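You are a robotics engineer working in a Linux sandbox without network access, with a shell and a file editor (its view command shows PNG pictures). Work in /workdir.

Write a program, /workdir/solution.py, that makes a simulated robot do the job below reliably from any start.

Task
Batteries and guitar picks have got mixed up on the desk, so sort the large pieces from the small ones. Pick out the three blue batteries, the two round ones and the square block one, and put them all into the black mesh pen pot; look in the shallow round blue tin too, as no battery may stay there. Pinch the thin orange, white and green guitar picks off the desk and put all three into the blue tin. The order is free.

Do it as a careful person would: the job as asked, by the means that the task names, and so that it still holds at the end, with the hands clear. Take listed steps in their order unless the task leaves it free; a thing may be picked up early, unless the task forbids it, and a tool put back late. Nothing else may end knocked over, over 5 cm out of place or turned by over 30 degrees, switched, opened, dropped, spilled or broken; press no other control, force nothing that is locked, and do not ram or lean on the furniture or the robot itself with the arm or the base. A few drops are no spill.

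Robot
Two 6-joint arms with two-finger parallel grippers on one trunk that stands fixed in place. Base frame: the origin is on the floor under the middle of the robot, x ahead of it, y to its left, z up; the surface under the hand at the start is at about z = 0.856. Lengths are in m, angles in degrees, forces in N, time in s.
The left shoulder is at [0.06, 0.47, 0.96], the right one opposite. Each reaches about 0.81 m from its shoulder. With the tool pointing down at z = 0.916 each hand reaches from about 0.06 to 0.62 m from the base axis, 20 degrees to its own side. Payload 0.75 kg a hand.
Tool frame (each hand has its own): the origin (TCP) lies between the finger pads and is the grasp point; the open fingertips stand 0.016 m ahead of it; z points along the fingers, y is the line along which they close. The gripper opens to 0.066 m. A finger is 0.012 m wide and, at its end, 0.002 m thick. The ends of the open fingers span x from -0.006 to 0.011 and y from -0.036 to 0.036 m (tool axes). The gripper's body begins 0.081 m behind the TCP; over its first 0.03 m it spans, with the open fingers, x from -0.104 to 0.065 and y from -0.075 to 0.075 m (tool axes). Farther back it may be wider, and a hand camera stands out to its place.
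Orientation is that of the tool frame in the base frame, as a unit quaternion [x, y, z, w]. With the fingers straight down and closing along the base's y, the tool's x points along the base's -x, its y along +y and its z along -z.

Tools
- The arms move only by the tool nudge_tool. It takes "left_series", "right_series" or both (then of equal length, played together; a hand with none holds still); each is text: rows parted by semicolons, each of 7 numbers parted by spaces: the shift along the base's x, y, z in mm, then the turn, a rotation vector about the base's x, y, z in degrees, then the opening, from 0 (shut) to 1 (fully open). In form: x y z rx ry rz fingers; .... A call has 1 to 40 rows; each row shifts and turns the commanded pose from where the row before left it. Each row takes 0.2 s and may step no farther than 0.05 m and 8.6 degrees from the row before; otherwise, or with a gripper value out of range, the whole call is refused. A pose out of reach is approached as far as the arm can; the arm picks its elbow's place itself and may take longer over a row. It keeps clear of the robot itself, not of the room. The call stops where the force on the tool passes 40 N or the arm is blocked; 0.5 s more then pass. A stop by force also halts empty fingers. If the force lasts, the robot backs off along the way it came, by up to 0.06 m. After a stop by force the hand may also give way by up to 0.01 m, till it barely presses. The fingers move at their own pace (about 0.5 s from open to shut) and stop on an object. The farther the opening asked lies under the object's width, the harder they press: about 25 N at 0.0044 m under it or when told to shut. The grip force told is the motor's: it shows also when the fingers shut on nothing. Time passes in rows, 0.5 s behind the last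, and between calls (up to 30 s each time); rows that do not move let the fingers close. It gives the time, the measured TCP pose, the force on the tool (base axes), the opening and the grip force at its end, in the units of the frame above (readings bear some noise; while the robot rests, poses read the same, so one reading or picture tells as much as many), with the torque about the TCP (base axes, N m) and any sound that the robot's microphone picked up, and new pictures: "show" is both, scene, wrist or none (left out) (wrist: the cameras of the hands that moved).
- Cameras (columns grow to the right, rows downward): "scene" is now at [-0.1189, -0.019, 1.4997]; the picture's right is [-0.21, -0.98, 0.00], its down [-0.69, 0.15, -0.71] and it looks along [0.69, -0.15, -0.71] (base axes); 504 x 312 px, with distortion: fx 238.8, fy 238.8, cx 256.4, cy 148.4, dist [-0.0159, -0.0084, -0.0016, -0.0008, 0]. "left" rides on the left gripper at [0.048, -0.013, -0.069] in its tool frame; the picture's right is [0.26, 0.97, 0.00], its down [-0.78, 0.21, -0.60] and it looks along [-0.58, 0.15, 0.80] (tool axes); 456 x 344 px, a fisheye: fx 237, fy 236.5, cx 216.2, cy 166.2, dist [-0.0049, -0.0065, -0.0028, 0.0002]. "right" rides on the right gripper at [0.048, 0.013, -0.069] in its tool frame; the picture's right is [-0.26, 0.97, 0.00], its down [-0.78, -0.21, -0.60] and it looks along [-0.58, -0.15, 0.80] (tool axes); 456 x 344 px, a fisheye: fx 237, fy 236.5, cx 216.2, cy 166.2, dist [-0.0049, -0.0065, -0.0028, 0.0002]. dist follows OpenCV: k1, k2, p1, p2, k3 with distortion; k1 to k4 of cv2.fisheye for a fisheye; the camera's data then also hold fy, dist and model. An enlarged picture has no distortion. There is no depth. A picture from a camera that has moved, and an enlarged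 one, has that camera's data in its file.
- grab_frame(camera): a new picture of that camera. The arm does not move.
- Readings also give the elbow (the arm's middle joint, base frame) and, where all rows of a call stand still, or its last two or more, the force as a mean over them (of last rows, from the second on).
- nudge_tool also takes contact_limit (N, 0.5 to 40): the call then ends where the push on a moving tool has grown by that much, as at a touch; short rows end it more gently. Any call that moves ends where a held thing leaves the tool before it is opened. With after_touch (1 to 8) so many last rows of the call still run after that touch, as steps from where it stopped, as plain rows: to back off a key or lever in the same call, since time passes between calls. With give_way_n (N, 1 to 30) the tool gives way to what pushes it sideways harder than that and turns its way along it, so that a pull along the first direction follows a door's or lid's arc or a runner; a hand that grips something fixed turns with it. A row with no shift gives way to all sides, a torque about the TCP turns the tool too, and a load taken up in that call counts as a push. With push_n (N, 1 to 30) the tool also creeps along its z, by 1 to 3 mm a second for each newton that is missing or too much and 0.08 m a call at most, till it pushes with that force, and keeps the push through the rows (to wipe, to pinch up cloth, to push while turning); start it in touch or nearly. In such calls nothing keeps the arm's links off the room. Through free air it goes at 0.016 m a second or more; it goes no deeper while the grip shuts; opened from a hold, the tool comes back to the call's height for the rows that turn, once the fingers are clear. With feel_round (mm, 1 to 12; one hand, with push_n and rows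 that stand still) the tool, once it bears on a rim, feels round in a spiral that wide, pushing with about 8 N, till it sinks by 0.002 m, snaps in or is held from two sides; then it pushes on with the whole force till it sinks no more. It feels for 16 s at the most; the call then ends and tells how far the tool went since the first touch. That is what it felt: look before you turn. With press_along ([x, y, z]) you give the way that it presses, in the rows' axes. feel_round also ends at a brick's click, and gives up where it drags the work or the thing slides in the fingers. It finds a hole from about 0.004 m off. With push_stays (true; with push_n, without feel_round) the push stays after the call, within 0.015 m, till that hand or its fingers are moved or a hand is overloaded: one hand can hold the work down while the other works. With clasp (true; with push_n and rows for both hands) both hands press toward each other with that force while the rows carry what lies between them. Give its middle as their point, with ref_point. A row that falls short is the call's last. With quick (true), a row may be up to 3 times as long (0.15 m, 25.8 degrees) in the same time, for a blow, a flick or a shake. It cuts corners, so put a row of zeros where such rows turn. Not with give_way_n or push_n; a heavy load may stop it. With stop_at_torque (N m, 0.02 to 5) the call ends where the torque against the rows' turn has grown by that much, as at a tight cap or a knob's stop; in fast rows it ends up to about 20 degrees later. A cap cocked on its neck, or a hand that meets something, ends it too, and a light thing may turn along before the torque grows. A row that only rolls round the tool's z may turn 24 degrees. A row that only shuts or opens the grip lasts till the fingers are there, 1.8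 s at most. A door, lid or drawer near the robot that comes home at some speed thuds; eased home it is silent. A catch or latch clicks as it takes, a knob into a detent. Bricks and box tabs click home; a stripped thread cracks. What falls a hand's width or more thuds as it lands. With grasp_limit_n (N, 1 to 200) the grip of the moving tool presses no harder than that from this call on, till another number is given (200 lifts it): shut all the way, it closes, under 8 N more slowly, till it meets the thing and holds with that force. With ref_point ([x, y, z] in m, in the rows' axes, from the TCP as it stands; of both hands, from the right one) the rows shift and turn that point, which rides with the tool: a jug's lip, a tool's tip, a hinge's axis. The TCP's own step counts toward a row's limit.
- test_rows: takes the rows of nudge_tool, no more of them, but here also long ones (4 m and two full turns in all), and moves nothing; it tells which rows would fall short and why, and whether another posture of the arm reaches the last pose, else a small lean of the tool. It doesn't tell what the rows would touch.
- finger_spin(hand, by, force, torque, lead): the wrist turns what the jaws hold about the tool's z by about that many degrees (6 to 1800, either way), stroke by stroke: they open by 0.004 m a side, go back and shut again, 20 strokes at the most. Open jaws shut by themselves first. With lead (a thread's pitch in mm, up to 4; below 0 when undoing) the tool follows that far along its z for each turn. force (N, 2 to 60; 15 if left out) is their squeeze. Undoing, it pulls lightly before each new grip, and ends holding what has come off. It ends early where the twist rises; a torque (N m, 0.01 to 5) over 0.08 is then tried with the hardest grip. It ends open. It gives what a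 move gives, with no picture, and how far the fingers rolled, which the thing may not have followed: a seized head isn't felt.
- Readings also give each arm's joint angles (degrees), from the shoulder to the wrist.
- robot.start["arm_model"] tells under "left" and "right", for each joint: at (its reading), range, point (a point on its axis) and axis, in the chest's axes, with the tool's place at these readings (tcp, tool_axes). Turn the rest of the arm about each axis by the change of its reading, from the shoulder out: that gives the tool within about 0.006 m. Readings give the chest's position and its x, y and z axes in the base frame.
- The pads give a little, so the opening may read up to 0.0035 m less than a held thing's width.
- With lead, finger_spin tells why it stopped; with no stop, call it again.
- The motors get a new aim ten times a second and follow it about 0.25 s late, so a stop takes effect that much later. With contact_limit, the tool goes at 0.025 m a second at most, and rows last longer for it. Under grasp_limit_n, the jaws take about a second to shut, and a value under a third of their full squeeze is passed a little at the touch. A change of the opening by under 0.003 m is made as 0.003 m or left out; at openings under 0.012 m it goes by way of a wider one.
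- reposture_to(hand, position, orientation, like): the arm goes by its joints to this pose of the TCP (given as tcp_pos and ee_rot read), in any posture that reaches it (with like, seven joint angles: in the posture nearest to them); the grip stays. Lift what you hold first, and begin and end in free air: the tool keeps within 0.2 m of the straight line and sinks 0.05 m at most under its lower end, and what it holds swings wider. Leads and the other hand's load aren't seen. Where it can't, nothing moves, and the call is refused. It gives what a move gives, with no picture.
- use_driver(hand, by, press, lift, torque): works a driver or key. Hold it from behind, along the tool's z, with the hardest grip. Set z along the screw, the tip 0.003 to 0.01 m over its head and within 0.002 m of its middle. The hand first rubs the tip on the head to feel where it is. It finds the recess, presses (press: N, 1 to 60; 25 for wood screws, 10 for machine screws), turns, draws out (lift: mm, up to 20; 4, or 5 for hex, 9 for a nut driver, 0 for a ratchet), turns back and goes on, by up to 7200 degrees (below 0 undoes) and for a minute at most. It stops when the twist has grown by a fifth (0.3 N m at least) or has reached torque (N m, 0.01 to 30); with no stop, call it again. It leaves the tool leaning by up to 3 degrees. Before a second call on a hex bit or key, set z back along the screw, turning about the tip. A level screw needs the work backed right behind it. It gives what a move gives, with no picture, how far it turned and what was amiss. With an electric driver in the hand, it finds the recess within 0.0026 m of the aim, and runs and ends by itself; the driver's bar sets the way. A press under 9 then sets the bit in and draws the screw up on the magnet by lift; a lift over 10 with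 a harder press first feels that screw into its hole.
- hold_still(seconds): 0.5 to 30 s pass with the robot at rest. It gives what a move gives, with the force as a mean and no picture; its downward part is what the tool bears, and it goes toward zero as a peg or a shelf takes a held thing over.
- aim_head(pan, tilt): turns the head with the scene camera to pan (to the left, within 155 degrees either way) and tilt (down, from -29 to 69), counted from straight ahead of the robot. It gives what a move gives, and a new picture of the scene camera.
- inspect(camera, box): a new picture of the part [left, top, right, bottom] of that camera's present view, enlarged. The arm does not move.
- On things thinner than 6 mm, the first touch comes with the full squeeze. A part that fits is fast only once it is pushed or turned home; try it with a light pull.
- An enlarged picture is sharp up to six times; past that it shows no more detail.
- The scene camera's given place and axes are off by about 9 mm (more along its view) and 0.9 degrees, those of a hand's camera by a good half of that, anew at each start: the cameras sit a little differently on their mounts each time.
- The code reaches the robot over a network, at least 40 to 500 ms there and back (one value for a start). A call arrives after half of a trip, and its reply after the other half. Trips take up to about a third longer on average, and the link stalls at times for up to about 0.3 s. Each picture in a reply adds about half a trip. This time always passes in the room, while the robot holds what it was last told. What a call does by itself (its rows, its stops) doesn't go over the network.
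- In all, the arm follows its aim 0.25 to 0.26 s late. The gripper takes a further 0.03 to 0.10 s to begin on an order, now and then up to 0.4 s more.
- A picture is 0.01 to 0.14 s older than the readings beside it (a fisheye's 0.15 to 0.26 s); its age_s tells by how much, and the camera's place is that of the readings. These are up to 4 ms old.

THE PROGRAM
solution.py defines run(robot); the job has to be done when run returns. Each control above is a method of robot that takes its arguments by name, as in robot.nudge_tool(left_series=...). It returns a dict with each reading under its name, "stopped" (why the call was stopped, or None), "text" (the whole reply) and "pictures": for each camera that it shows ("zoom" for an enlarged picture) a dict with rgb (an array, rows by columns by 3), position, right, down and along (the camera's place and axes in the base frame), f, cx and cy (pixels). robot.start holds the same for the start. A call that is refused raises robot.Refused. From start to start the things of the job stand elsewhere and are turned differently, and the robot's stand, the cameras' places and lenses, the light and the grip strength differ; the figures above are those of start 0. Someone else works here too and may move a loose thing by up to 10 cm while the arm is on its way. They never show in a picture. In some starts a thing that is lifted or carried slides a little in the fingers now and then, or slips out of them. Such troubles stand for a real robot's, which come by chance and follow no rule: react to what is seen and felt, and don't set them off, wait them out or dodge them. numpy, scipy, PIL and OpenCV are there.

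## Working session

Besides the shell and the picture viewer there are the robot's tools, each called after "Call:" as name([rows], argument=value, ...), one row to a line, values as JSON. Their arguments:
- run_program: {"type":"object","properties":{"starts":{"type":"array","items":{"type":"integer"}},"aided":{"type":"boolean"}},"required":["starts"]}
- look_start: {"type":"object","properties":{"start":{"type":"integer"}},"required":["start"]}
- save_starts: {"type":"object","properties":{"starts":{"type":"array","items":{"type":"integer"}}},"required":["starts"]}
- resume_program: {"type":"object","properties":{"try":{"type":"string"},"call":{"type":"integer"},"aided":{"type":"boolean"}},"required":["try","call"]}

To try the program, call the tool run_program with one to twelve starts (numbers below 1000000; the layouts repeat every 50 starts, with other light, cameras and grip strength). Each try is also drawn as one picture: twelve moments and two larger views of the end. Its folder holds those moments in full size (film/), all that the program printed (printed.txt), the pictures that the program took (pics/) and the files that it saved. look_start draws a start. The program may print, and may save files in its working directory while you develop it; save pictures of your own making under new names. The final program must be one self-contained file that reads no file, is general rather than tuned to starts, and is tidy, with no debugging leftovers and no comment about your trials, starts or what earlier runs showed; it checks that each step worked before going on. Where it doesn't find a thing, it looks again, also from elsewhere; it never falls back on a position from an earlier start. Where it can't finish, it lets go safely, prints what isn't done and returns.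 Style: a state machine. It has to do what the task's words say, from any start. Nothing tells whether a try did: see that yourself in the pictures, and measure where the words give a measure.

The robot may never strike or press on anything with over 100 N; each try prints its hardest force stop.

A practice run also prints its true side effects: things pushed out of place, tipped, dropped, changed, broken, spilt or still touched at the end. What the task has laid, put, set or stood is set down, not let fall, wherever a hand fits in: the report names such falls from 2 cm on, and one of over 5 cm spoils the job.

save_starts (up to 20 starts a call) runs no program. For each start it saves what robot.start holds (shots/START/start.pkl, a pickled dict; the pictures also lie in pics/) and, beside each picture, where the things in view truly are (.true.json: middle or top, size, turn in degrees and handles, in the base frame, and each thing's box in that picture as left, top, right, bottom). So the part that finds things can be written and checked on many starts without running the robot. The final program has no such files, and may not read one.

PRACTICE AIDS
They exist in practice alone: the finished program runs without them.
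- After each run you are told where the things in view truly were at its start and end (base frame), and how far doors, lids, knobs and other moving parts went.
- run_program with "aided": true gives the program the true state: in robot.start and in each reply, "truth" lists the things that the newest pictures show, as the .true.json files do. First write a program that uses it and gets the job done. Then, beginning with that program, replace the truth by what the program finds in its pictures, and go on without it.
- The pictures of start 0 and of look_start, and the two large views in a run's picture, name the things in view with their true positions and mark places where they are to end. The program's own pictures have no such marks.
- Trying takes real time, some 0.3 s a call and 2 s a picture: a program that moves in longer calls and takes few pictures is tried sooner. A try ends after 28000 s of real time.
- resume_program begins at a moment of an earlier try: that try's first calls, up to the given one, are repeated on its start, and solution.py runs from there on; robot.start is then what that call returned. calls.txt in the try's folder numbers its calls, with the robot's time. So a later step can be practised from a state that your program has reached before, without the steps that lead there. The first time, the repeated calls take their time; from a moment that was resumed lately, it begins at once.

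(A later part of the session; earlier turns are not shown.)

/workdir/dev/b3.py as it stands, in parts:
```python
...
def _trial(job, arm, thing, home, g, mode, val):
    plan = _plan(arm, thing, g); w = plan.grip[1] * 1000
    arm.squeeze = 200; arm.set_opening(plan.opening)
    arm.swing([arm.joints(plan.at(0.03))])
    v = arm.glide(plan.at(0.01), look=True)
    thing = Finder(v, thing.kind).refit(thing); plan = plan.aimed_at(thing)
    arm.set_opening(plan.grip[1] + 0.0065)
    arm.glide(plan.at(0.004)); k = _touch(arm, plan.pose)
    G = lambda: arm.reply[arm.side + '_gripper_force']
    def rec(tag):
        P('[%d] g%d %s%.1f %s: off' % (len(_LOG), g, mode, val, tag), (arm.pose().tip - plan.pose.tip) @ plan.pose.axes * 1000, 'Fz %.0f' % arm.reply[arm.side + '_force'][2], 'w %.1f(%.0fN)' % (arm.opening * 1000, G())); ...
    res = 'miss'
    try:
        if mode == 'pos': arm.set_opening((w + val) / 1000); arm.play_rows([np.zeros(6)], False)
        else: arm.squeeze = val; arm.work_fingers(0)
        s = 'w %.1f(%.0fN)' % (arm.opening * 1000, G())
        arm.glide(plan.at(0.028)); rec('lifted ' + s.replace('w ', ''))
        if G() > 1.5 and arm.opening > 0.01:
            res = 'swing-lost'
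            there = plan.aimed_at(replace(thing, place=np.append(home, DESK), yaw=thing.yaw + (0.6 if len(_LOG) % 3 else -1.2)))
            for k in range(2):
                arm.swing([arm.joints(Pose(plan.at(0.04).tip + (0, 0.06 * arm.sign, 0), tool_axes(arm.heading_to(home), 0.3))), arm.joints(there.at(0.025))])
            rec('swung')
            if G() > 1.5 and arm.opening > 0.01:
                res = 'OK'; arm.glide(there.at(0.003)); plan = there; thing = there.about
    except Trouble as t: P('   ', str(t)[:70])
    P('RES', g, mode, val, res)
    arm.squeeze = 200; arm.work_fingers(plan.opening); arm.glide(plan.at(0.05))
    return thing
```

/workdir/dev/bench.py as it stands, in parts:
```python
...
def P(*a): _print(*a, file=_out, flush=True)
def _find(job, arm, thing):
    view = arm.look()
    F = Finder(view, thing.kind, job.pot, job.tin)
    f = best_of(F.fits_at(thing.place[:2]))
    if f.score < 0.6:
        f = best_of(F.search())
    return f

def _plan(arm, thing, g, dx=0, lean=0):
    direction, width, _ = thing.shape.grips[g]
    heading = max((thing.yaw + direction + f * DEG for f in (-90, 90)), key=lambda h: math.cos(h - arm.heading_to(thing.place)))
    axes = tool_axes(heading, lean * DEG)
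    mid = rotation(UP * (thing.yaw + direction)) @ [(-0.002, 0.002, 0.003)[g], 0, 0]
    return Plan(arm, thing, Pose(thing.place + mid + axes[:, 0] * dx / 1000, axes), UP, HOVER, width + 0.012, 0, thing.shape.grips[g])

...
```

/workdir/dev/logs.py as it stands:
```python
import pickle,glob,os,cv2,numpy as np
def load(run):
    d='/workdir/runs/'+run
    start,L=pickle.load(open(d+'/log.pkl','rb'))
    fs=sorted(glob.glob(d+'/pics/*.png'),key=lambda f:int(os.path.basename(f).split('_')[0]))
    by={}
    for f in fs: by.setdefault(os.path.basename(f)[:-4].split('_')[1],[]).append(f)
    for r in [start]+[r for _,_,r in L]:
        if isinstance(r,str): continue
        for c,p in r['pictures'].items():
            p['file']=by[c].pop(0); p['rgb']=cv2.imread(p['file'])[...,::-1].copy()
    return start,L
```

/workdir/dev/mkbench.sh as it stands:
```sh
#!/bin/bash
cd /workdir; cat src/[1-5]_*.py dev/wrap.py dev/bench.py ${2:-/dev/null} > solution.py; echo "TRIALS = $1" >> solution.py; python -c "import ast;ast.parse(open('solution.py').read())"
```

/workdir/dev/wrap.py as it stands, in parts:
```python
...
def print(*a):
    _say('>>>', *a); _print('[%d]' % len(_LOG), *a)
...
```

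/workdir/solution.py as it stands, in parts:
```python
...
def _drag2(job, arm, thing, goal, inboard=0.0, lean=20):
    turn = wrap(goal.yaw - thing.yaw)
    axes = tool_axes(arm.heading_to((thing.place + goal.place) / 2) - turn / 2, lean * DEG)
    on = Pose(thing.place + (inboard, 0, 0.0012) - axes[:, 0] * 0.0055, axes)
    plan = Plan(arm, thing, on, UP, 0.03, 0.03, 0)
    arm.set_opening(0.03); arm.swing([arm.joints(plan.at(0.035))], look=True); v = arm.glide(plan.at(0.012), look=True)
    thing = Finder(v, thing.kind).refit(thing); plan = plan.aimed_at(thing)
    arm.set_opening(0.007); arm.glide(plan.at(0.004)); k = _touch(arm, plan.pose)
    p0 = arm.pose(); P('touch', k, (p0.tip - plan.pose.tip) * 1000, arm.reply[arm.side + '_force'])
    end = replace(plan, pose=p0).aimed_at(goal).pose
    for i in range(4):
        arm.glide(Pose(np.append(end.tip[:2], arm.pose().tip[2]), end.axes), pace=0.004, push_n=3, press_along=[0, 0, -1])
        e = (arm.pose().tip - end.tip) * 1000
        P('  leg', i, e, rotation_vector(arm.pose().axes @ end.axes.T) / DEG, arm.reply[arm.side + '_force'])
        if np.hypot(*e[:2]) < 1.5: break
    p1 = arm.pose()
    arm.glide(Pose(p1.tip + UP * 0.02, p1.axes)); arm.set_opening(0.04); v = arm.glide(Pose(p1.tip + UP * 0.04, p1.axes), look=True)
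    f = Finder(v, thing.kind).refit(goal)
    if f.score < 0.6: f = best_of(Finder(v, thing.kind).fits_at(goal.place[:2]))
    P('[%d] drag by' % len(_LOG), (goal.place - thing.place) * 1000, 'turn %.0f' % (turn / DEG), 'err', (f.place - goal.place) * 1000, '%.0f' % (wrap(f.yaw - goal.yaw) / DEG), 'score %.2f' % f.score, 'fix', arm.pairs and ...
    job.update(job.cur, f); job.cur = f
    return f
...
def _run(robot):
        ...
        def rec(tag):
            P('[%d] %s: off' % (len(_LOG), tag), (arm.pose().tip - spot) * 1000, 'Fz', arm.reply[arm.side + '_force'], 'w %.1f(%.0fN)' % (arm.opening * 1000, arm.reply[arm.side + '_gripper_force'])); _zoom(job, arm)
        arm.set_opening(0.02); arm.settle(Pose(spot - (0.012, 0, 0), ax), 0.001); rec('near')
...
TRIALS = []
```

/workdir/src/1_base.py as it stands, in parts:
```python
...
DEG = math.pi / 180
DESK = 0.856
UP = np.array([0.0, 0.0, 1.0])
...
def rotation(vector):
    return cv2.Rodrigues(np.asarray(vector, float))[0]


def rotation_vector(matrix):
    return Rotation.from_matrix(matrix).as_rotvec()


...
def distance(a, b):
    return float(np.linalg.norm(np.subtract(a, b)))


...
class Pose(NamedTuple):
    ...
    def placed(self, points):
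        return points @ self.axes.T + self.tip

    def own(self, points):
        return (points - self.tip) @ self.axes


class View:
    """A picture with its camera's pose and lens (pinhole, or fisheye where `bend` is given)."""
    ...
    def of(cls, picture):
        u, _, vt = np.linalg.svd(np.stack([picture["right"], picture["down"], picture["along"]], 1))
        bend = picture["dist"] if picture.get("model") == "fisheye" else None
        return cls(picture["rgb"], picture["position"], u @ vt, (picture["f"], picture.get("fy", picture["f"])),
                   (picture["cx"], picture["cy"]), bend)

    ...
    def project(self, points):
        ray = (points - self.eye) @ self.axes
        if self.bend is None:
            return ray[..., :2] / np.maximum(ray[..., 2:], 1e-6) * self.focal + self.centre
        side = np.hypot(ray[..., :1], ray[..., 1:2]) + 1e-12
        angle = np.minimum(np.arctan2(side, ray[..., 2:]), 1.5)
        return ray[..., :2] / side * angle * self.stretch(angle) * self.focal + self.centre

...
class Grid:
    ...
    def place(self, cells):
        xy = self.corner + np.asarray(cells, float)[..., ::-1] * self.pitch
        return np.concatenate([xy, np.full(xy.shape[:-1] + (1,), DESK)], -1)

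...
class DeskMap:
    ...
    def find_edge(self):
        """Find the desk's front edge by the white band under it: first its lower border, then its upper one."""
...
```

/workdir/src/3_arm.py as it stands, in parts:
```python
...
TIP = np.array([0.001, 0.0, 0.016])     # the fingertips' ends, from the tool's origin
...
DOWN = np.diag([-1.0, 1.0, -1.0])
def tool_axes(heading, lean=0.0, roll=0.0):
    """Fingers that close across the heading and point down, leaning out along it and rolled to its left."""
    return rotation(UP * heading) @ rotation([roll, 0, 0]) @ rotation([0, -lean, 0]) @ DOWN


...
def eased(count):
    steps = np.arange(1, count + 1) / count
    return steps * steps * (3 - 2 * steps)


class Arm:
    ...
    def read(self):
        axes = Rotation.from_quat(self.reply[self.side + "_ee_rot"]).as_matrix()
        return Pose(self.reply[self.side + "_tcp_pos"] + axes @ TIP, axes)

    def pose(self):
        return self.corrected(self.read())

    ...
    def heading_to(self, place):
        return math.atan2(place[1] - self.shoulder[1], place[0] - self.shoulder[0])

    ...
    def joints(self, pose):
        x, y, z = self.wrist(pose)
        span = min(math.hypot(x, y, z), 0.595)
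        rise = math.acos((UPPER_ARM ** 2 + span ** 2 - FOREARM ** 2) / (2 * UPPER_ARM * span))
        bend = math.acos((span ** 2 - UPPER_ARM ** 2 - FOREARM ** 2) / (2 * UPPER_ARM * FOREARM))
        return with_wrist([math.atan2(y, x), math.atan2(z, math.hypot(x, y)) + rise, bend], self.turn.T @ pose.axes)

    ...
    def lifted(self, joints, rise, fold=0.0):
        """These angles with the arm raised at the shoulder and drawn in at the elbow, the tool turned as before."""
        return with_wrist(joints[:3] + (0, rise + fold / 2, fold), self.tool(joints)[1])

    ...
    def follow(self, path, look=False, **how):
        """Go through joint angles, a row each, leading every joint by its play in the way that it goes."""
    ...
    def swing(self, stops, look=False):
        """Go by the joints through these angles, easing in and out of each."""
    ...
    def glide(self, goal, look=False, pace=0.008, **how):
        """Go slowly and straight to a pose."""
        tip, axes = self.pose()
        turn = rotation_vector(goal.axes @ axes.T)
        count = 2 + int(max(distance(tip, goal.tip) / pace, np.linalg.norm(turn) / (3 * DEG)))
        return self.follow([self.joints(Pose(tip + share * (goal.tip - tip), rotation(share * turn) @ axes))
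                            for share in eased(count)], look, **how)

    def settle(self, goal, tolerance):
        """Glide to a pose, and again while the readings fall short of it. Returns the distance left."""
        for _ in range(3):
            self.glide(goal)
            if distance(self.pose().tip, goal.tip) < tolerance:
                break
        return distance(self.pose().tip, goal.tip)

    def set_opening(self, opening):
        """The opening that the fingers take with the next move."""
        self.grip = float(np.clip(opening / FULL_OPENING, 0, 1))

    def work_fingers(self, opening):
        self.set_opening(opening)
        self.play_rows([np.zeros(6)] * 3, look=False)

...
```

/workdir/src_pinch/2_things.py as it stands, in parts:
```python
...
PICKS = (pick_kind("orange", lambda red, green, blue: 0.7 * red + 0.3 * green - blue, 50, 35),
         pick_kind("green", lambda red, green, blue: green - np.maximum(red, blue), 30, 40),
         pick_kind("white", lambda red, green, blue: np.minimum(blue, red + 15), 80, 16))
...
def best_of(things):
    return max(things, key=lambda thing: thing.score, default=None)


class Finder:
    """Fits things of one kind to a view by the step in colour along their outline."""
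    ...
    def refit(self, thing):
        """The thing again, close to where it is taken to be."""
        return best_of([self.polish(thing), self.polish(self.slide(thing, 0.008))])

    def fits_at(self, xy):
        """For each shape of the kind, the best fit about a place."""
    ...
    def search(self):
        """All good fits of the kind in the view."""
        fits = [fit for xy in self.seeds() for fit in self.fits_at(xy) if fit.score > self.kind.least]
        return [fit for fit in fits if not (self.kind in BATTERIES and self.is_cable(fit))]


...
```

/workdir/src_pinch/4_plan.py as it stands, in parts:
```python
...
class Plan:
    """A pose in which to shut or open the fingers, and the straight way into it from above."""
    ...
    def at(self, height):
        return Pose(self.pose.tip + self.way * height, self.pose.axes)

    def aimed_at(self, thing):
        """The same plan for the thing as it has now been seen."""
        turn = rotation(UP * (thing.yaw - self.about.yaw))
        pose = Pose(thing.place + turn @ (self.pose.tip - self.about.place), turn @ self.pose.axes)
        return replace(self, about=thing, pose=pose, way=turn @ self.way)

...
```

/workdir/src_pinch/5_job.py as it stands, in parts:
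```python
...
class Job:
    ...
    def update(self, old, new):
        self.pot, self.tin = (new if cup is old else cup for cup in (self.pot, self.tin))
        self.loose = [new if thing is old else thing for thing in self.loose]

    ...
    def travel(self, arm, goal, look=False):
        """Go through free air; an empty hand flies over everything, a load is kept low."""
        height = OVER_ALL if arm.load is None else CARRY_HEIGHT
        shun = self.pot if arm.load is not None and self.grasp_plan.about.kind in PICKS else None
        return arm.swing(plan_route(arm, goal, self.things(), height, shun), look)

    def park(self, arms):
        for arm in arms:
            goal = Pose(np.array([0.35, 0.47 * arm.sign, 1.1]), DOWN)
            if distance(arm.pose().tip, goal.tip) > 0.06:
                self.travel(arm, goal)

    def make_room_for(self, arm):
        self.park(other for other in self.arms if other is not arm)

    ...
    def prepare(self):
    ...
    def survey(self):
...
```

```bash
cd /workdir; cat runs/020_start3/bench.txt | cut -c1-160
```

```text
edge [282.3   0.  856. ] (np.float64(0.011570565879649775), np.float32(8.825832))
touch 2 [ 0.5 -0.1  0.6] [2.1, -0.6, 7.6]
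  leg 0 [ 3.7 -2.8 -2.1] [ 0.7 -1.4 -0.7] [-3.5, 6.1, 8.7]
  leg 1 [ 0.8 -0.4 -2. ] [-0.5 -0.2  0.1] [6.1, -11.4, 7.7]
[35] drag by [-3.4  0.9  0. ] turn 69 err [0.5 2.2 0. ] -61 score 0.99 fix 214
touch 4 [ 0.5 -0.4  0.3] [1.9, -2.0, 11.3]
  leg 0 [ 3.3 -0.4 -2.1] [ 0.7 -1.  -0.2] [-5.4, 10.0, 6.8]
  leg 1 [ 2.6 -0.2 -1.9] [-0.5 -0.2  0.1] [6.4, -12.0, 8.1]
  leg 2 [ 1.3 -0.4 -1.9] [-0.3 -0.2  0.2] [3.7, 0.7, 4.1]
[48] drag by [-0.8 -1.9  0. ] turn 69 err [-0.2  1.8  0. ] -58 score 0.99 fix 212
touch 4 [ 0.6 -0.8  0. ] [4.8, -1.9, 9.3]
  leg 0 [ 0.5 -2.9 -2. ] [ 0.6 -1.2 -0.4] [-6.1, 9.9, 7.1]
  leg 1 [ 0.7 -2.  -2. ] [-0.9 -0.2  0. ] [6.1, -12.9, 7.0]
  leg 2 [ 0.5 -1.5 -2.3] [-0.3  0.2 -0.1] [-6.4, 9.1, 10.7]
  leg 3 [ 0.1  0.2 -1.9] [ 0.3 -0.2  0.1] [7.2, -12.7, 6.8]
[62] drag by [ 0.2 -1.5  0. ] turn 69 err [-2.5  4.4  0. ] -61 score 0.99 fix 221
touch 6 [ 0.6 -0.2  0.4] [1.0, 1.5, 11.5]
  leg 0 [ 1.7 -0.6 -1.7] [ 0.4 -0.6 -0.1] [-3.1, 8.2, 7.7]
  leg 1 [ 1.6 -0.5 -1.6] [-0.2 -0.4 -0.2] [6.9, -10.9, 6.6]
  leg 2 [ 1.4 -0.5 -1.6] [-0.3 -0.2 -0.1] [-1.3, 6.1, 7.2]
  leg 3 [ 1.1 -0.8 -1.6] [-0.5 -0.2  0.2] [1.2, 0.8, 8.4]
[78] drag by [ 2.2 -4.2  0. ] turn 69 err [-3.3  3.3  0. ] -58 score 0.99 fix 210
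touch 3 [ 1.2 -1.   0.6] [2.1, -2.6, 8.9]
  leg 0 [ 5.8 -0.7 -2.6] [ 0.8 -1.  -0. ] [-2.6, 10.6, 7.8]
  leg 1 [ 0.7 -0.8 -2.4] [-0.1 -0.7 -0.1] [6.9, -8.2, 10.7]
[89] drag by [-20.5  -3.3   0. ] turn 77 err [1.6 0.7 0. ] -60 score 0.98 fix 192
inside by [  7.6 125.9   0. ]
[90] 75 0.02 0.07 fix 202 shift [-16.2  10.6   1.5] turn [ 1.7 -0.6  0.4] err [1.5 0.4 0.9]
[92] 50 0.02 0.07 fix 226 shift [-14.4   8.3   4. ] turn [ 1.1 -1.3  0.7] err [ 1.3 -2.2  3.9]
[93] 30 0.02 0.08 fix 236 shift [-14.8   5.5   6.6] turn [ 0.4 -1.9  0.7] err [ 0.9 -3.2  4.3]
[94] 12 0.02 0.09 fix 201 shift [-16.8   3.1   7.7] turn [-0.2 -2.   0.4] err [-1.9 -3.2  0.9]
[95] 12 -0.015 0.05 fix 154 shift [-17.3   1.9   7.1] turn [-0.2 -2.  -0.1] err [ 0.4 -0.  -0.6]
[96] 12 -0.025 0.025 fix 120 shift [-17.6   1.6   7.4] turn [-0.3 -2.1 -0.2] err [ 3.3 -1.6  8.8]
[97] 12 -0.025 0.0 fix 121 shift [-17.7   1.6   7.2] turn [-0.3 -2.1 -0.2] err [ 3.  -1.9 33.7]
[101] near: off [-22.1  -2.3  33.8] Fz [-0.7, 4.9, 2.9] w 20.0(0N)
[105] in: off [-22.1  -2.7  33.6] Fz [-0.4, 1.5, 2.6] w 20.0(0N)
[107] shut: off [-22.3  -3.4  33.9] Fz [0.6, -2.3, 3.1] w 0.0(11N)
[109] up: off [-22.3  -3.1  33.6] Fz [-0.1, 3.0, 2.6] w 0.0(12N)
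[113] over: off [47.6  2.  47.2] Fz [0.6, 1.4, -6.2] w 0.0(12N)
[116] open: off [59.8  2.9 26.8] Fz [1.6, -4.6, 0.6] w 20.0(0N)
touch 2 [ 0.  -0.7  0.9] [0.7, 0.6, 7.7]
  leg 0 [ 7.9  5.3 -0.1] [ 2.2 -1.4 -0.2] [11.7, 10.3, 9.1]
  leg 1 [ 1.7  1.5 -0.6] [ 0.5 -0.3  0. ] [2.5, -1.3, 7.8]
  leg 2 [ 0.8  1.1 -0.5] [ 0.3 -0.  -0.2] [3.3, 0.4, 6.6]
[132] drag by [-51.3 -11.6   0. ] turn 22 err [-7.1 -7.8  0. ] 2 score 1.00 fix 126
touch 2 [ 1.2 -0.2  2.4] [4.0, 1.0, 9.4]
  leg 0 [4.7 2.2 0.2] [ 1.2 -1.6 -0.1] [8.6, 5.7, 10.0]
  leg 1 [-0.1  2.2  0.1] [ 0.5 -0.2  0. ] [1.1, -7.2, 11.0]
  leg 2 [-1.   1.7 -0.1] [0.  0.  0.2] [-3.5, -4.4, 3.9]
  leg 3 [-0.9  1.4 -0.3] [ 0.1 -0.  -0.1] [5.8, 7.4, 13.8]
[144] drag by [-16.7   6.5   0. ] turn -2 err [-2.8 -4.8  0. ] -9 score 0.95 fix 119
inside by [   3.1 -124.8    0. ]
[145] 75 0.02 0.07 fix 176 shift [-17.3  13.6   0.4] turn [-0.2 -0.3  0.5] err [ 3.   3.2 -1.9]
[147] 50 0.02 0.07 fix 186 shift [-18.6  13.5   0.4] turn [-0.2 -0.3  0.5] err [-0.9 -0.2  1.8]
[148] 30 0.02 0.08 fix 208 shift [-19.1  13.5   0.5] turn [ 0.  -0.1  0.5] err [-0.4 -0.7  0.7]
[149] 12 0.02 0.09 fix 231 shift [-19.2  13.3  -0.4] turn [-0.1 -0.1  0.5] err [-0.1  0.1 -0.1]
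[150] 12 -0.015 0.05 fix 175 shift [-19.6  12.3  -1. ] turn [-0.  -0.1  0.5] err [ 1.2 -0.   2. ]
[151] 12 -0.025 0.025 fix 139 shift [-19.3  12.1  -0.6] turn [ 0.  -0.1  0.4] err [ 1.8 -1.1  5.2]
[152] 12 -0.025 0.0 fix 138 shift [-19.7  11.9  -1.2] turn [-0.1 -0.1  0.5] err [ 1.5 -1.  29.7]
[156] near: off [-23.8  -0.1  29.6] Fz [-0.1, -8.2, 6.6] w 20.0(0N)
[160] in: off [-23.7   0.3  29.5] Fz [-0.4, -5.5, 4.8] w 20.0(0N)
[162] shut: off [-23.6   0.3  29.5] Fz [-0.6, -5.3, 5.3] w 0.0(12N)
[164] up: off [-23.6   0.4  29.4] Fz [-0.2, -5.8, 5.4] w 0.0(12N)
[168] over: off [46.9  0.1 47.5] Fz [-1.5, -1.3, -7.9] w 0.0(12N)
[171] open: off [59.5 -2.3 25.2] Fz [3.3, 4.7, 1.9] w 20.0(0N)
```

```bash
cd /workdir; python - <<'E'
import sys; sys.path.insert(0,'dev')
from logs import load
import numpy as np
np.set_printoptions(precision=1,suppress=True,linewidth=200)
s,L=load('020_start3')
print(L[97][2]['text'].split('\n')[-2:])
print(L[127][2]['text'].split('\n')[-2:])
for a,b in ((122,132),(134,144)):
  prev=None
  for i in range(a,b):
    n,k,r=L[i]
    if n!='nudge_tool': continue
    rows=np.array([[float(v) for v in x.split()] for x in k['right_series'].split(';')])
    p=np.array(r['right_tcp_pos'])*1000
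    print(i,len(rows),'push' if 'push_n' in k else '    ','cmd',rows[:,:6].sum(0),'moved',None if prev is None else p-prev,'F',r['right_force'],'t%.1f'%r['time']); prev=p
E
grep -n "^\[1[23][0-9]\]" runs/020_start3/trace.txt | sed -n '8,22p' | cut -c1-170
```

```text
['chest axes: [[1.0, 0.0, 0.0], [0.0, 1.0, 0.0], [0.0, 0.0, 1.0]]', 'head pan, tilt: [0.1, 45.1]']
['chest axes: [[1.0, 0.0, 0.0], [0.0, 1.0, -0.0001], [0.0, 0.0001, 1.0]]', 'head pan, tilt: [0.1, 45.1]']
122 6      cmd [ -3.   -0.2 -34.8  -1.7  -0.7   0.3] moved None F [1.3, 0.5, 6.1] t292.9
123 4      cmd [ -0.7   0.7 -10.7  -0.4   0.3  -1.8] moved [ -0.7  -0.3 -10.9] F [2.9, 1.6, 4.8] t294.9
124 3      cmd [ 2.2  4.4  2.6  0.5  0.1 -0.2] moved [-0.2  2.7 -1. ] F [-9.8, -10.4, 0.6] t296.4
125 3      cmd [-1.8 -4.9 -5.5 -0.8 -0.1 -0. ] moved [ 0.2 -2.1 -1.7] F [2.8, 2.8, 5.9] t297.8
126 3      cmd [-0.1  0.7 -1.6  0.4  0.2 -0.3] moved [ 0.1 -0.1 -0.2] F [0.7, 0.6, 7.7] t299.3
127 16 push cmd [-49.9  -9.5  12.9   1.2  -1.1  23.9] moved [-43.8  -6.7  -0.3] F [11.7, 10.3, 9.1] t303.3
128 5 push cmd [-4.5 -2.   4.1 -1.9  1.1  0.1] moved [-5.8 -3.3 -0.3] F [2.5, -1.3, 7.8] t305.2
129 3 push cmd [-1.7 -1.4  0.  -0.5  0.3 -0.1] moved [-0.9 -0.4  0.1] F [3.3, 0.4, 6.6] t306.6
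130 5      cmd [-0.2 -0.3 20.1 -0.  -0.  -0. ] moved [-8.4 -7.   0.3] F [1.1, -1.0, -7.2] t308.5
131 9      cmd [ 9.1  5.4 40.   2.6 -2.  -0.6] moved [ 8.9  8.2 37.6] F [-0.6, 0.2, -7.9] t311.2
134 5      cmd [ 4.8  6.6 -6.   0.8 -0.6  8. ] moved None F [-8.2, -8.4, 0.6] t318.1
135 3      cmd [-2.1 -5.8 -3.  -0.6 -0.   0.1] moved [ 2.1 -1.9 -0.6] F [2.8, 3.8, 2.9] t319.5
136 3      cmd [-3.   0.6 -3.1 -0.1  0.3 -0.3] moved [-0.9 -1.4 -2. ] F [7.0, 5.7, 7.4] t321.0
137 3      cmd [-0.9  1.1 -2.7 -0.1  0.1 -0. ] moved [0.4 1.1 0. ] F [4.0, 1.0, 9.4] t322.4
138 7 push cmd [-15.    7.7  11.9   1.3  -1.   -9.4] moved [-12.4   7.8   0. ] F [8.6, 5.7, 10.0] t324.8
139 4 push cmd [-2.7  1.1  0.2 -1.1  1.7  0.2] moved [-4.4  0.2  0.1] F [1.1, -7.2, 11.0] t326.5
140 3 push cmd [ 2.2 -2.7  3.9 -0.2 -0.3 -0.1] moved [-0.8 -0.4 -0.2] F [-3.5, -4.4, 3.9] t327.9
141 3 push cmd [-1.7 -5.3 -4.2 -0.5  0.4 -0.5] moved [ 0.1 -0.3 -0.2] F [5.8, 7.4, 13.8] t329.4
142 5      cmd [ 2.4  3.2 24.2  0.5 -0.4 -0. ] moved [-3.1 -7.3  1.2] F [-0.5, -2.2, -8.6] t331.3
143 8      cmd [ 1.4  7.6 39.1  2.4 -1.8  0.5] moved [ 2.5  7.7 36.8] F [0.1, -0.2, -8.9] t333.7
119:[125]   r glide tip [ 368.9 -103.1    5.9] err [-0.4  1.6  0.5] rot [0.3 0.3 0.1] F [ -9.8 -10.4   0.6] w 6.0
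120:[126]   r glide tip [ 369.2 -105.3    4.2] err [-0.1 -0.6 -0.2] rot [-0.2 -0.   0.1] F [2.8 2.8 5.9] w 6.0
121:[127]   r glide tip [ 369.3 -105.4    4. ] err [ 0.  -0.7  1.3] rot [-0.  -0.1 -0.1] F [0.7 0.6 7.7] w 6.0
122:[128]   r glide tip [ 324.5 -110.3    3.9] err [ 7.9  5.3 -0.1] rot [ 2.2 -1.4 -0.2] F [11.7 10.3  9.1] w 6.0
123:[129]   r glide tip [ 318.3 -114.1    3.4] err [ 1.7  1.5 -0.5] rot [ 0.5 -0.3  0. ] F [ 2.5 -1.3  7.8] w 6.0
124:[130]   r glide tip [ 317.4 -114.5    3.5] err [0.8 1.1 0.1] rot [ 0.3 -0.  -0.2] F [3.3 0.4 6.6] w 6.0
125:[131]   r glide tip [ 308.4 -122.2    3.6] err [ -9.   -7.7 -19.9] rot [-2.7  2.   0.4] F [ 1.1 -1.  -7.2] w 6.0
126:[132]     fix 126 shift [-19.    8.8   0.1] turn [ 0.2 -0.2  0.5]
127:[132]   r glide tip [ 318.  -114.7   41.7] err [ 0.7 -0.2 -1.7] rot [-0.5  0.7 -0.1] F [-0.6  0.2 -7.9] w 40.0
128:[133]     fix 96 shift [-19.2   8.9  -0. ] turn [ 0.3 -0.3  0.4]
129:[134]     fix 43 shift [-19.3   8.9   1.5] turn [ 0.2 -0.   0.2]
130:[134]   r glide tip [ 309.8 -124.7   17.3] err [-1.9 -1.6  2.2] rot [-0.2  0.1 -0.3] F [-0.8  0.4  4.4] w 30.0
131:[135]   r glide tip [ 310.4 -119.5    8.1] err [-0.5  2.   1. ] rot [0.1 0.1 0. ] F [-8.2 -8.4  0.6] w 6.0
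132:[136]   r glide tip [ 312.5 -121.4    7.5] err [1.7 0.  0.9] rot [-0.  -0.1  0.3] F [2.8 3.8 2.9] w 6.0
133:[137]   r glide tip [ 311.6 -122.8    5.5] err [ 0.7 -1.4 -0.5] rot [-0.1  0.   0. ] F [7.  5.7 7.4] w 6.0
```

```bash
cd /workdir; cat > dev/b5.py <<'E'

def _flat(arm, h, p, r=0):
    return rotation(UP * h * DEG * arm.sign) @ rotation([0, (p - 90) * DEG, 0]) @ rotation(UP * arm.sign * (90 + r) * DEG) @ DOWN
def _run(robot):
    job = Job(robot); job.park(job.arms); arm = job.arms[0]
    arm.set_opening(0.025)
    arm.swing([arm.joints(Pose(np.array([0.32, 0.2, 1.02]), tool_axes(-0.8))), arm.joints(Pose(np.array([0.32, 0.2, 1.0]), _flat(arm, 0, 45)))])
    first = True
    for y, h, p, x in product((0.05, 0.2, 0.3), (0, -20, -40, 20), (10, 15, 20, 25, 30), (0.298, 0.28)):
        r = arm.read(); ax = _flat(arm, h, p)
        o0 = r.tip - r.axes @ TIP; o1 = np.array([x, y, DESK + 0.07]) - ax @ TIP
        rows = [np.concatenate([(o1 - o0) * 1000, rotation_vector(ax @ r.axes.T) / DEG])] + [np.array([0, 0, -5, 0, 0, 0])] * 20
        t = robot.test_rows(left_series=';'.join(' '.join('%.2f' % v for v in (*row, 0.4)) for row in rows))
        if first: P(t['text'][-1500:]); P(list(t)); first = False
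        import re
        m = re.search(r'rows? (\d+)', t['text'])
        P(y, h, p, x, m and 70 - 5 * (int(m[1]) - 2), t['text'][:0])
E
dev/mkbench.sh "[]" dev/b5.py
```

```text
(no output)
```

Call:
run_program(starts=[3])

```text
start 3: the program ran to its end; ended at 65 s after 125 calls; force stops 0; side effects: none; picture: runs/021_start3/film.png
truly, at the start (base frame, m): aa battery middle [0.43, 0.0, 0.867], turned -90.0 degrees; pen pot middle [0.545, 0.0, 0.905], turned -90.0 degrees; aa battery middle [0.392, -0.221, 0.863], turned 97.0 degrees; block battery middle [0.458, 0.204, 0.88], turned 165.0 degrees; guitar pick middle [0.335, 0.117, 0.857], turned 155.0 degrees; pick tin middle [0.43, 0.0, 0.867], turned -90.0 degrees; guitar pick middle [0.379, -0.116, 0.857], turned -114.0 degrees; guitar pick middle [0.477, -0.246, 0.857], turned -132.0 degrees; left click button middle [0.621, 0.097, 0.876], slid to -0.0 (shut 0.0, open 0.001); right click button middle [0.626, 0.061, 0.876], slid to -0.0 (shut 0.0, open 0.001)
truly, at the end (base frame, m): aa battery middle [0.43, 0.0, 0.867], turned -90.0 degrees; pen pot middle [0.545, 0.0, 0.905], turned -90.0 degrees; aa battery middle [0.392, -0.221, 0.863], turned 97.0 degrees; block battery middle [0.458, 0.204, 0.88], turned 165.0 degrees; guitar pick middle [0.335, 0.117, 0.857], turned 155.0 degrees; pick tin middle [0.43, 0.0, 0.867], turned -90.0 degrees; guitar pick middle [0.379, -0.116, 0.857], turned -114.0 degrees; guitar pick middle [0.477, -0.246, 0.857], turned -132.0 degrees; number pad comma key middle [0.594, 0.274, 0.873], slid to -0.0 (shut 0.0, open 0.003); number pad dot key middle [0.594, 0.293, 0.873], slid to -0.0 (shut 0.0, open 0.003); number pad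 0 key middle [0.593, 0.321, 0.873], slid to -0.0 (shut 0.0, open 0.003); desk 1 button middle [0.296, -0.084, 0.819], slid to -0.0 (shut 0.0, open 0.002); Right key middle [0.592, 0.355, 0.873], slid to -0.0 (shut 0.0, open 0.003); left click button middle [0.621, 0.097, 0.876], slid to -0.0 (shut 0.0, open 0.001); Down key middle [0.592, 0.374, 0.873], slid to -0.0 (shut 0.0, open 0.003); desk 2 button middle [0.296, -0.101, 0.819], slid to -0.0 (shut 0.0, open 0.002)
truly, parts that move: left click button slides from 0 (shut) to 1 (open) mm: -0 at the start, -0 to -0 on the way, -0 at the end; right click button slides from 0 (shut) to 1 (open) mm: -0 at the start, -0 to -0 on the way, -0 at the end; number pad comma key slides from 0 (shut) to 3 (open) mm: -0 at the start, -0 to -0 on the way, -0 at the end; right Alt key slides from 0 (shut) to 3 (open) mm: -0 at the start, -0 to -0 on the way, -0 at the end; Sys key slides from 0 (shut) to 3 (open) mm: -0 at the start, -0 to -0 on the way, -0 at the end; Menu key slides from 0 (shut) to 3 (open) mm: -0 at the start, -0 to -0 on the way, -0 at the end; right Ctrl key slides from 0 (shut) to 3 (open) mm: -0 at the start, -0 to -0 on the way, -0 at the end; Space key slides from 0 (shut) to 3 (open) mm: -0 at the start, -0 to -0 on the way, -0 at the end
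 t=24 cpu=0
```

```bash
cd /workdir; head -8 runs/021_start3/bench.txt | cut -c1-900; grep -E "^0\.[0-9]+ " runs/021_start3/bench.txt | awk '{k=$1" h"$2; a[k]=a[k]" p"$3"/"$4":"$5} END{for(k in a) print k, a[k]}' | sort
```

```text
left hand would fall short: row 11, 12, 13, 14, 15, 16, 17, 18, 19, 20, 21 (row 11: the arm would meet the robot's body; short by 0.007 m and 0.0 degrees; no clear posture reaches the last pose from here)
['stopped', 'text', 'left hand would fall short', 'pictures']
0.05 0 10 0.298 25 
0.05 0 10 0.28 30 
0.05 0 15 0.298 15 
0.05 0 15 0.28 20 
0.05 0 20 0.298 5 
0.05 0 20 0.28 10 
0.05 h-20  p10/0.298:25 p10/0.28:30 p15/0.298:15 p15/0.28:20 p20/0.298:5 p20/0.28:10 p25/0.298:-5 p25/0.28:0 p30/0.298:-15 p30/0.28:-10
0.05 h-40  p10/0.298:-20 p10/0.28:25 p15/0.298:None p15/0.28:15 p20/0.298:None p20/0.28:5 p25/0.298:None p25/0.28:-5 p30/0.298:None p30/0.28:-15
0.05 h0  p10/0.298:25 p10/0.28:30 p15/0.298:15 p15/0.28:20 p20/0.298:5 p20/0.28:10 p25/0.298:0 p25/0.28:5 p30/0.298:-10 p30/0.28:-5
0.05 h20  p10/0.298:25 p10/0.28:30 p15/0.298:15 p15/0.28:20 p20/0.298:5 p20/0.28:10 p25/0.298:-5 p25/0.28:5 p30/0.298:-15 p30/0.28:-5
0.2 h-20  p10/0.298:25 p10/0.28:30 p15/0.298:15 p15/0.28:20 p20/0.298:5 p20/0.28:10 p25/0.298:-5 p25/0.28:0 p30/0.298:-15 p30/0.28:-10
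0.2 h-40  p10/0.298:-20 p10/0.28:25 p15/0.298:None p15/0.28:15 p20/0.298:None p20/0.28:5 p25/0.298:None p25/0.28:-5 p30/0.298:None p30/0.28:-15
0.2 h0  p10/0.298:25 p10/0.28:30 p15/0.298:15 p15/0.28:20 p20/0.298:5 p20/0.28:10 p25/0.298:0 p25/0.28:5 p30/0.298:-10 p30/0.28:-5
0.2 h20  p10/0.298:25 p10/0.28:30 p15/0.298:15 p15/0.28:20 p20/0.298:5 p20/0.28:10 p25/0.298:-5 p25/0.28:5 p30/0.298:-10 p30/0.28:-5
0.3 h-20  p10/0.298:25 p10/0.28:70 p15/0.298:15 p15/0.28:20 p20/0.298:5 p20/0.28:10 p25/0.298:-5 p25/0.28:0 p30/0.298:-15 p30/0.28:-10
0.3 h-40  p10/0.298:75 p10/0.28:75 p15/0.298:75 p15/0.28:75 p20/0.298:75 p20/0.28:75 p25/0.298:75 p25/0.28:75 p30/0.298:75 p30/0.28:75
0.3 h0  p10/0.298:25 p10/0.28:35 p15/0.298:15 p15/0.28:25 p20/0.298:5 p20/0.28:10 p25/0.298:0 p25/0.28:5 p30/0.298:-10 p30/0.28:-5
0.3 h20  p10/0.298:25 p10/0.28:30 p15/0.298:15 p15/0.28:20 p20/0.298:5 p20/0.28:10 p25/0.298:-5 p25/0.28:5 p30/0.298:-10 p30/0.28:-5
```

```bash
cd /workdir; cat > dev/b4.py <<'E'

def wrap(a): return (a + math.pi) % (2 * math.pi) - math.pi
def _line(arm, a, b, pace):
    turn = rotation_vector(b.axes @ a.axes.T)
    count = 2 + int(max(distance(a.tip, b.tip) / pace, np.linalg.norm(turn) / (3 * DEG)))
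    return [arm.joints(Pose(a.tip + s * (b.tip - a.tip), rotation(s * turn) @ a.axes)) for s in eased(count)]
def _drag2(job, arm, thing, goal, press, inboard=0.0, lean=20):
    turn = wrap(goal.yaw - thing.yaw)
    axes = tool_axes(arm.heading_to((thing.place + goal.place) / 2) - turn / 2, lean * DEG)
    on = Pose(thing.place + (inboard, 0, 0.0012) - axes[:, 0] * 0.0055, axes)
    plan = Plan(arm, thing, on, UP, 0.03, 0.03, 0)
    arm.set_opening(0.03); arm.swing([arm.joints(plan.at(0.035))]); v = arm.glide(plan.at(0.012), look=True)
    thing = Finder(v, thing.kind).refit(thing); plan = plan.aimed_at(thing); end = plan.aimed_at(goal)
    arm.set_opening(0.007); arm.glide(plan.at(0.005))
    e0 = (arm.pose().tip - plan.at(0.005).tip) * 1000
    ps = [arm.pose(), plan.at(-press), end.at(-press), end.at(0.012)]
    arm.follow(sum((_line(arm, a, b, 0.005) for a, b in zip(ps, ps[1:])), []))
    e1 = (arm.pose().tip - end.at(0.012).tip) * 1000
    arm.set_opening(0.04); v = arm.glide(end.at(0.035), look=True)
    f = Finder(v, thing.kind).refit(goal)
    if f.score < 0.8: f = best_of(Finder(v, thing.kind).fits_at(goal.place[:2]) + Finder(v, thing.kind).search())
    P('drag p%.0f l%d' % (press * 1000, lean), (goal.place - thing.place)[:2] * 1000, 'turn %.0f' % (turn / DEG), 'err', (f.place - goal.place)[:2] * 1000, '%.0f' % (wrap(f.yaw - goal.yaw) / DEG), 'sc %.2f' % f.score, 'fix', arm.pairs and len(arm.pairs[0]), e0, e1)
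    job.update(job.cur, f); job.cur = f
    return f
def _flat(arm, edge, p):
    return edge.axes @ rotation([0, (p - 90) * DEG, 0]) @ rotation(UP * arm.sign * 90 * DEG) @ DOWN
def _run(robot):
    job = Job(robot); job.prepare(); job.desk.find_edge(); job.survey(); edge = job.desk.edge
    for arm in job.arms:
      c = [t for t in job.loose if t.kind in PICKS and (t.place[1] - job.tin.place[1]) * arm.sign > 0.09 and distance(t.place[:2], arm.shoulder[:2]) < 0.6]
      if not c: continue
      thing = job.cur = min(c, key=lambda t: t.place[0]); job.make_room_for(arm)
      job.travel(arm, _plan(arm, thing, 0, 0, 15).at(0.06))
      y = np.clip(abs(thing.place[1]), 0.12, 0.22) * arm.sign
      for press, lean, turn in TRIALS:
        thing = _find(job, arm, thing)
        if thing is None: P('gone'); break
        thing = _drag2(job, arm, thing, replace(thing, place=edge.placed(np.array([0.022, y, 0])), yaw=thing.yaw + turn * DEG), press / 1000, 0, lean)
        for k in range(4):
            thing = _drag2(job, arm, thing, replace(thing, place=edge.placed(np.array([0.0045, edge.own(thing.place)[1], 0]))), (press + k) / 1000, 0.003, lean)
            if edge.own(thing.place)[0] < 0.0065: break
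        body = edge.own(thing.body()); out = body[body[:, 0] < 0]; d = -body[:, 0].min()
        H = (body[:, 0].max()) * math.sin(25 * DEG) + 0.002
        spot = edge.placed(np.array([-0.0018 + H * math.tan(30 * DEG), np.average(out[:, 1], weights=-out[:, 0]), H])); ax = _flat(arm, edge, 30)
        P('inside by %.1f overhang %.1f H %.1f' % (edge.own(thing.place)[0] * 1000, d * 1000, H * 1000))
        arm.set_opening(0.044)
        arm.swing([arm.joints(Pose(spot - ax[:, 2] * 0.02 + (0, 0, 0.06), ax))], look=True)
        arm.glide(Pose(spot - ax[:, 2] * 0.035, ax), look=True)
        arm.glide(Pose(spot - ax[:, 2] * 0.015, ax), look=True)
        def rec(tag):
            P('[%d] %s: off' % (len(_LOG), tag), (arm.pose().tip - spot) * 1000, 'Fz %.0f' % arm.reply[arm.side + '_force'][2], 'w %.1f(%.0fN)' % (arm.opening * 1000, arm.reply[arm.side + '_gripper_force']))
            v = View.of(job.robot.start['pictures'][arm.side]); v.eye, v.axes = arm.camera
            m = v.project(np.zeros(3)); job.robot.inspect(camera=arm.side, box=[float(e) for e in (*m - 70, *m + 70)])
        arm.settle(Pose(spot, ax), 0.001); rec('in')
        arm.squeeze = 200; arm.work_fingers(0); rec('shut')
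        up = Pose(spot + (0.05, 0, 0.03), _flat(arm, edge, 60))
        arm.glide(Pose(spot + (0.01, 0, 0.015), ax)); arm.swing([arm.joints(up)])
        arm.swing([arm.joints(Pose(up.tip + (0, 0.05 * arm.sign, 0.01), _flat(arm, edge, 90))), arm.joints(up)]); rec('swung')
        arm.glide(Pose(np.append(up.tip[:2], DESK + 0.026), up.axes)); arm.work_fingers(0.02)
        thing = replace(thing, place=np.append(up.tip[:2], DESK))
        arm.set_opening(0.04); arm.swing([arm.joints(Pose(up.tip + (0, 0, 0.04), up.axes)), arm.joints(Pose(up.tip + (0, 0, 0.03), tool_axes(arm.heading_to(up.tip), 0.3)))])
      arm.swing([arm.lifted(arm.joints(arm.pose()), 10 * DEG)])
E
dev/mkbench.sh "[(5,20,25),(4,10,-25),(6,0,25),(3,20,-25)]" dev/b4.py
```

```text
(no output)
```

Call:
run_program(starts=[3], aided=true)

```text
start 3: the program ran to its end; ended at 953 s after 344 calls; force stops 0; side effects: none; picture: runs/022_start3/film.png
truly, at the start (base frame, m): aa battery middle [0.43, 0.0, 0.867], turned -90.0 degrees; pen pot middle [0.545, 0.0, 0.905], turned -90.0 degrees; aa battery middle [0.392, -0.221, 0.863], turned 97.0 degrees; block battery middle [0.458, 0.204, 0.88], turned 165.0 degrees; guitar pick middle [0.335, 0.117, 0.857], turned 155.0 degrees; pick tin middle [0.43, 0.0, 0.867], turned -90.0 degrees; guitar pick middle [0.379, -0.116, 0.857], turned -114.0 degrees; guitar pick middle [0.477, -0.246, 0.857], turned -132.0 degrees; left click button middle [0.621, 0.097, 0.876], slid to -0.0 (shut 0.0, open 0.001); right click button middle [0.626, 0.061, 0.876], slid to -0.0 (shut 0.0, open 0.001)
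truly, at the end (base frame, m): aa battery middle [0.43, 0.0, 0.867], turned -90.0 degrees; pen pot middle [0.545, 0.0, 0.905], turned -90.0 degrees; aa battery middle [0.392, -0.221, 0.863], turned 97.0 degrees; block battery middle [0.458, 0.204, 0.88], turned 165.0 degrees; guitar pick middle [0.356, 0.117, 0.857], turned 152.0 degrees; pick tin middle [0.43, 0.0, 0.867], turned -90.0 degrees; guitar pick middle [0.349, -0.127, 0.857], turned -107.0 degrees; guitar pick middle [0.477, -0.246, 0.857], turned -132.0 degrees; desk down button middle [0.296, -0.135, 0.819], slid to -0.0 (shut 0.0, open 0.002); desk up button middle [0.296, -0.118, 0.819], slid to -0.0 (shut 0.0, open 0.002); desk 2 button middle [0.296, -0.101, 0.819], slid to -0.0 (shut 0.0, open 0.002); desk 1 button middle [0.296, -0.084, 0.819], slid to -0.0 (shut 0.0, open 0.002); Sys key middle [0.589, 0.466, 0.873], slid to -0.0 (shut 0.0, open 0.003); right Alt key middle [0.589, 0.49, 0.873], slid to -0.0 (shut 0.0, open 0.003); Menu key middle [0.59, 0.443, 0.873], slid to -0.0 (shut 0.0, open 0.003); patch cable plug middle [0.613, -0.07, 0.862], turned 180.0 degrees
truly, parts that move: left click button slides from 0 (shut) to 1 (open) mm: -0 at the start, -0 to -0 on the way, -0 at the end; right click button slides from 0 (shut) to 1 (open) mm: -0 at the start, -0 to -0 on the way, -0 at the end; number pad comma key slides from 0 (shut) to 3 (open) mm: -0 at the start, -0 to -0 on the way, -0 at the end; right Alt key slides from 0 (shut) to 3 (open) mm: -0 at the start, -0 to -0 on the way, -0 at the end; Sys key slides from 0 (shut) to 3 (open) mm: -0 at the start, -0 to -0 on the way, -0 at the end; Menu key slides from 0 (shut) to 3 (open) mm: -0 at the start, -0 to -0 on the way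, -0 at the end; right Ctrl key slides from 0 (shut) to 3 (open) mm: -0 at the start, -0 to -0 on the way, -0 at the end; Space key slides from 0 (shut) to 3 (open) mm: -0 at the start, -0 to -0 on the way, -0 at the end
pr su t=953 cpu=27
```

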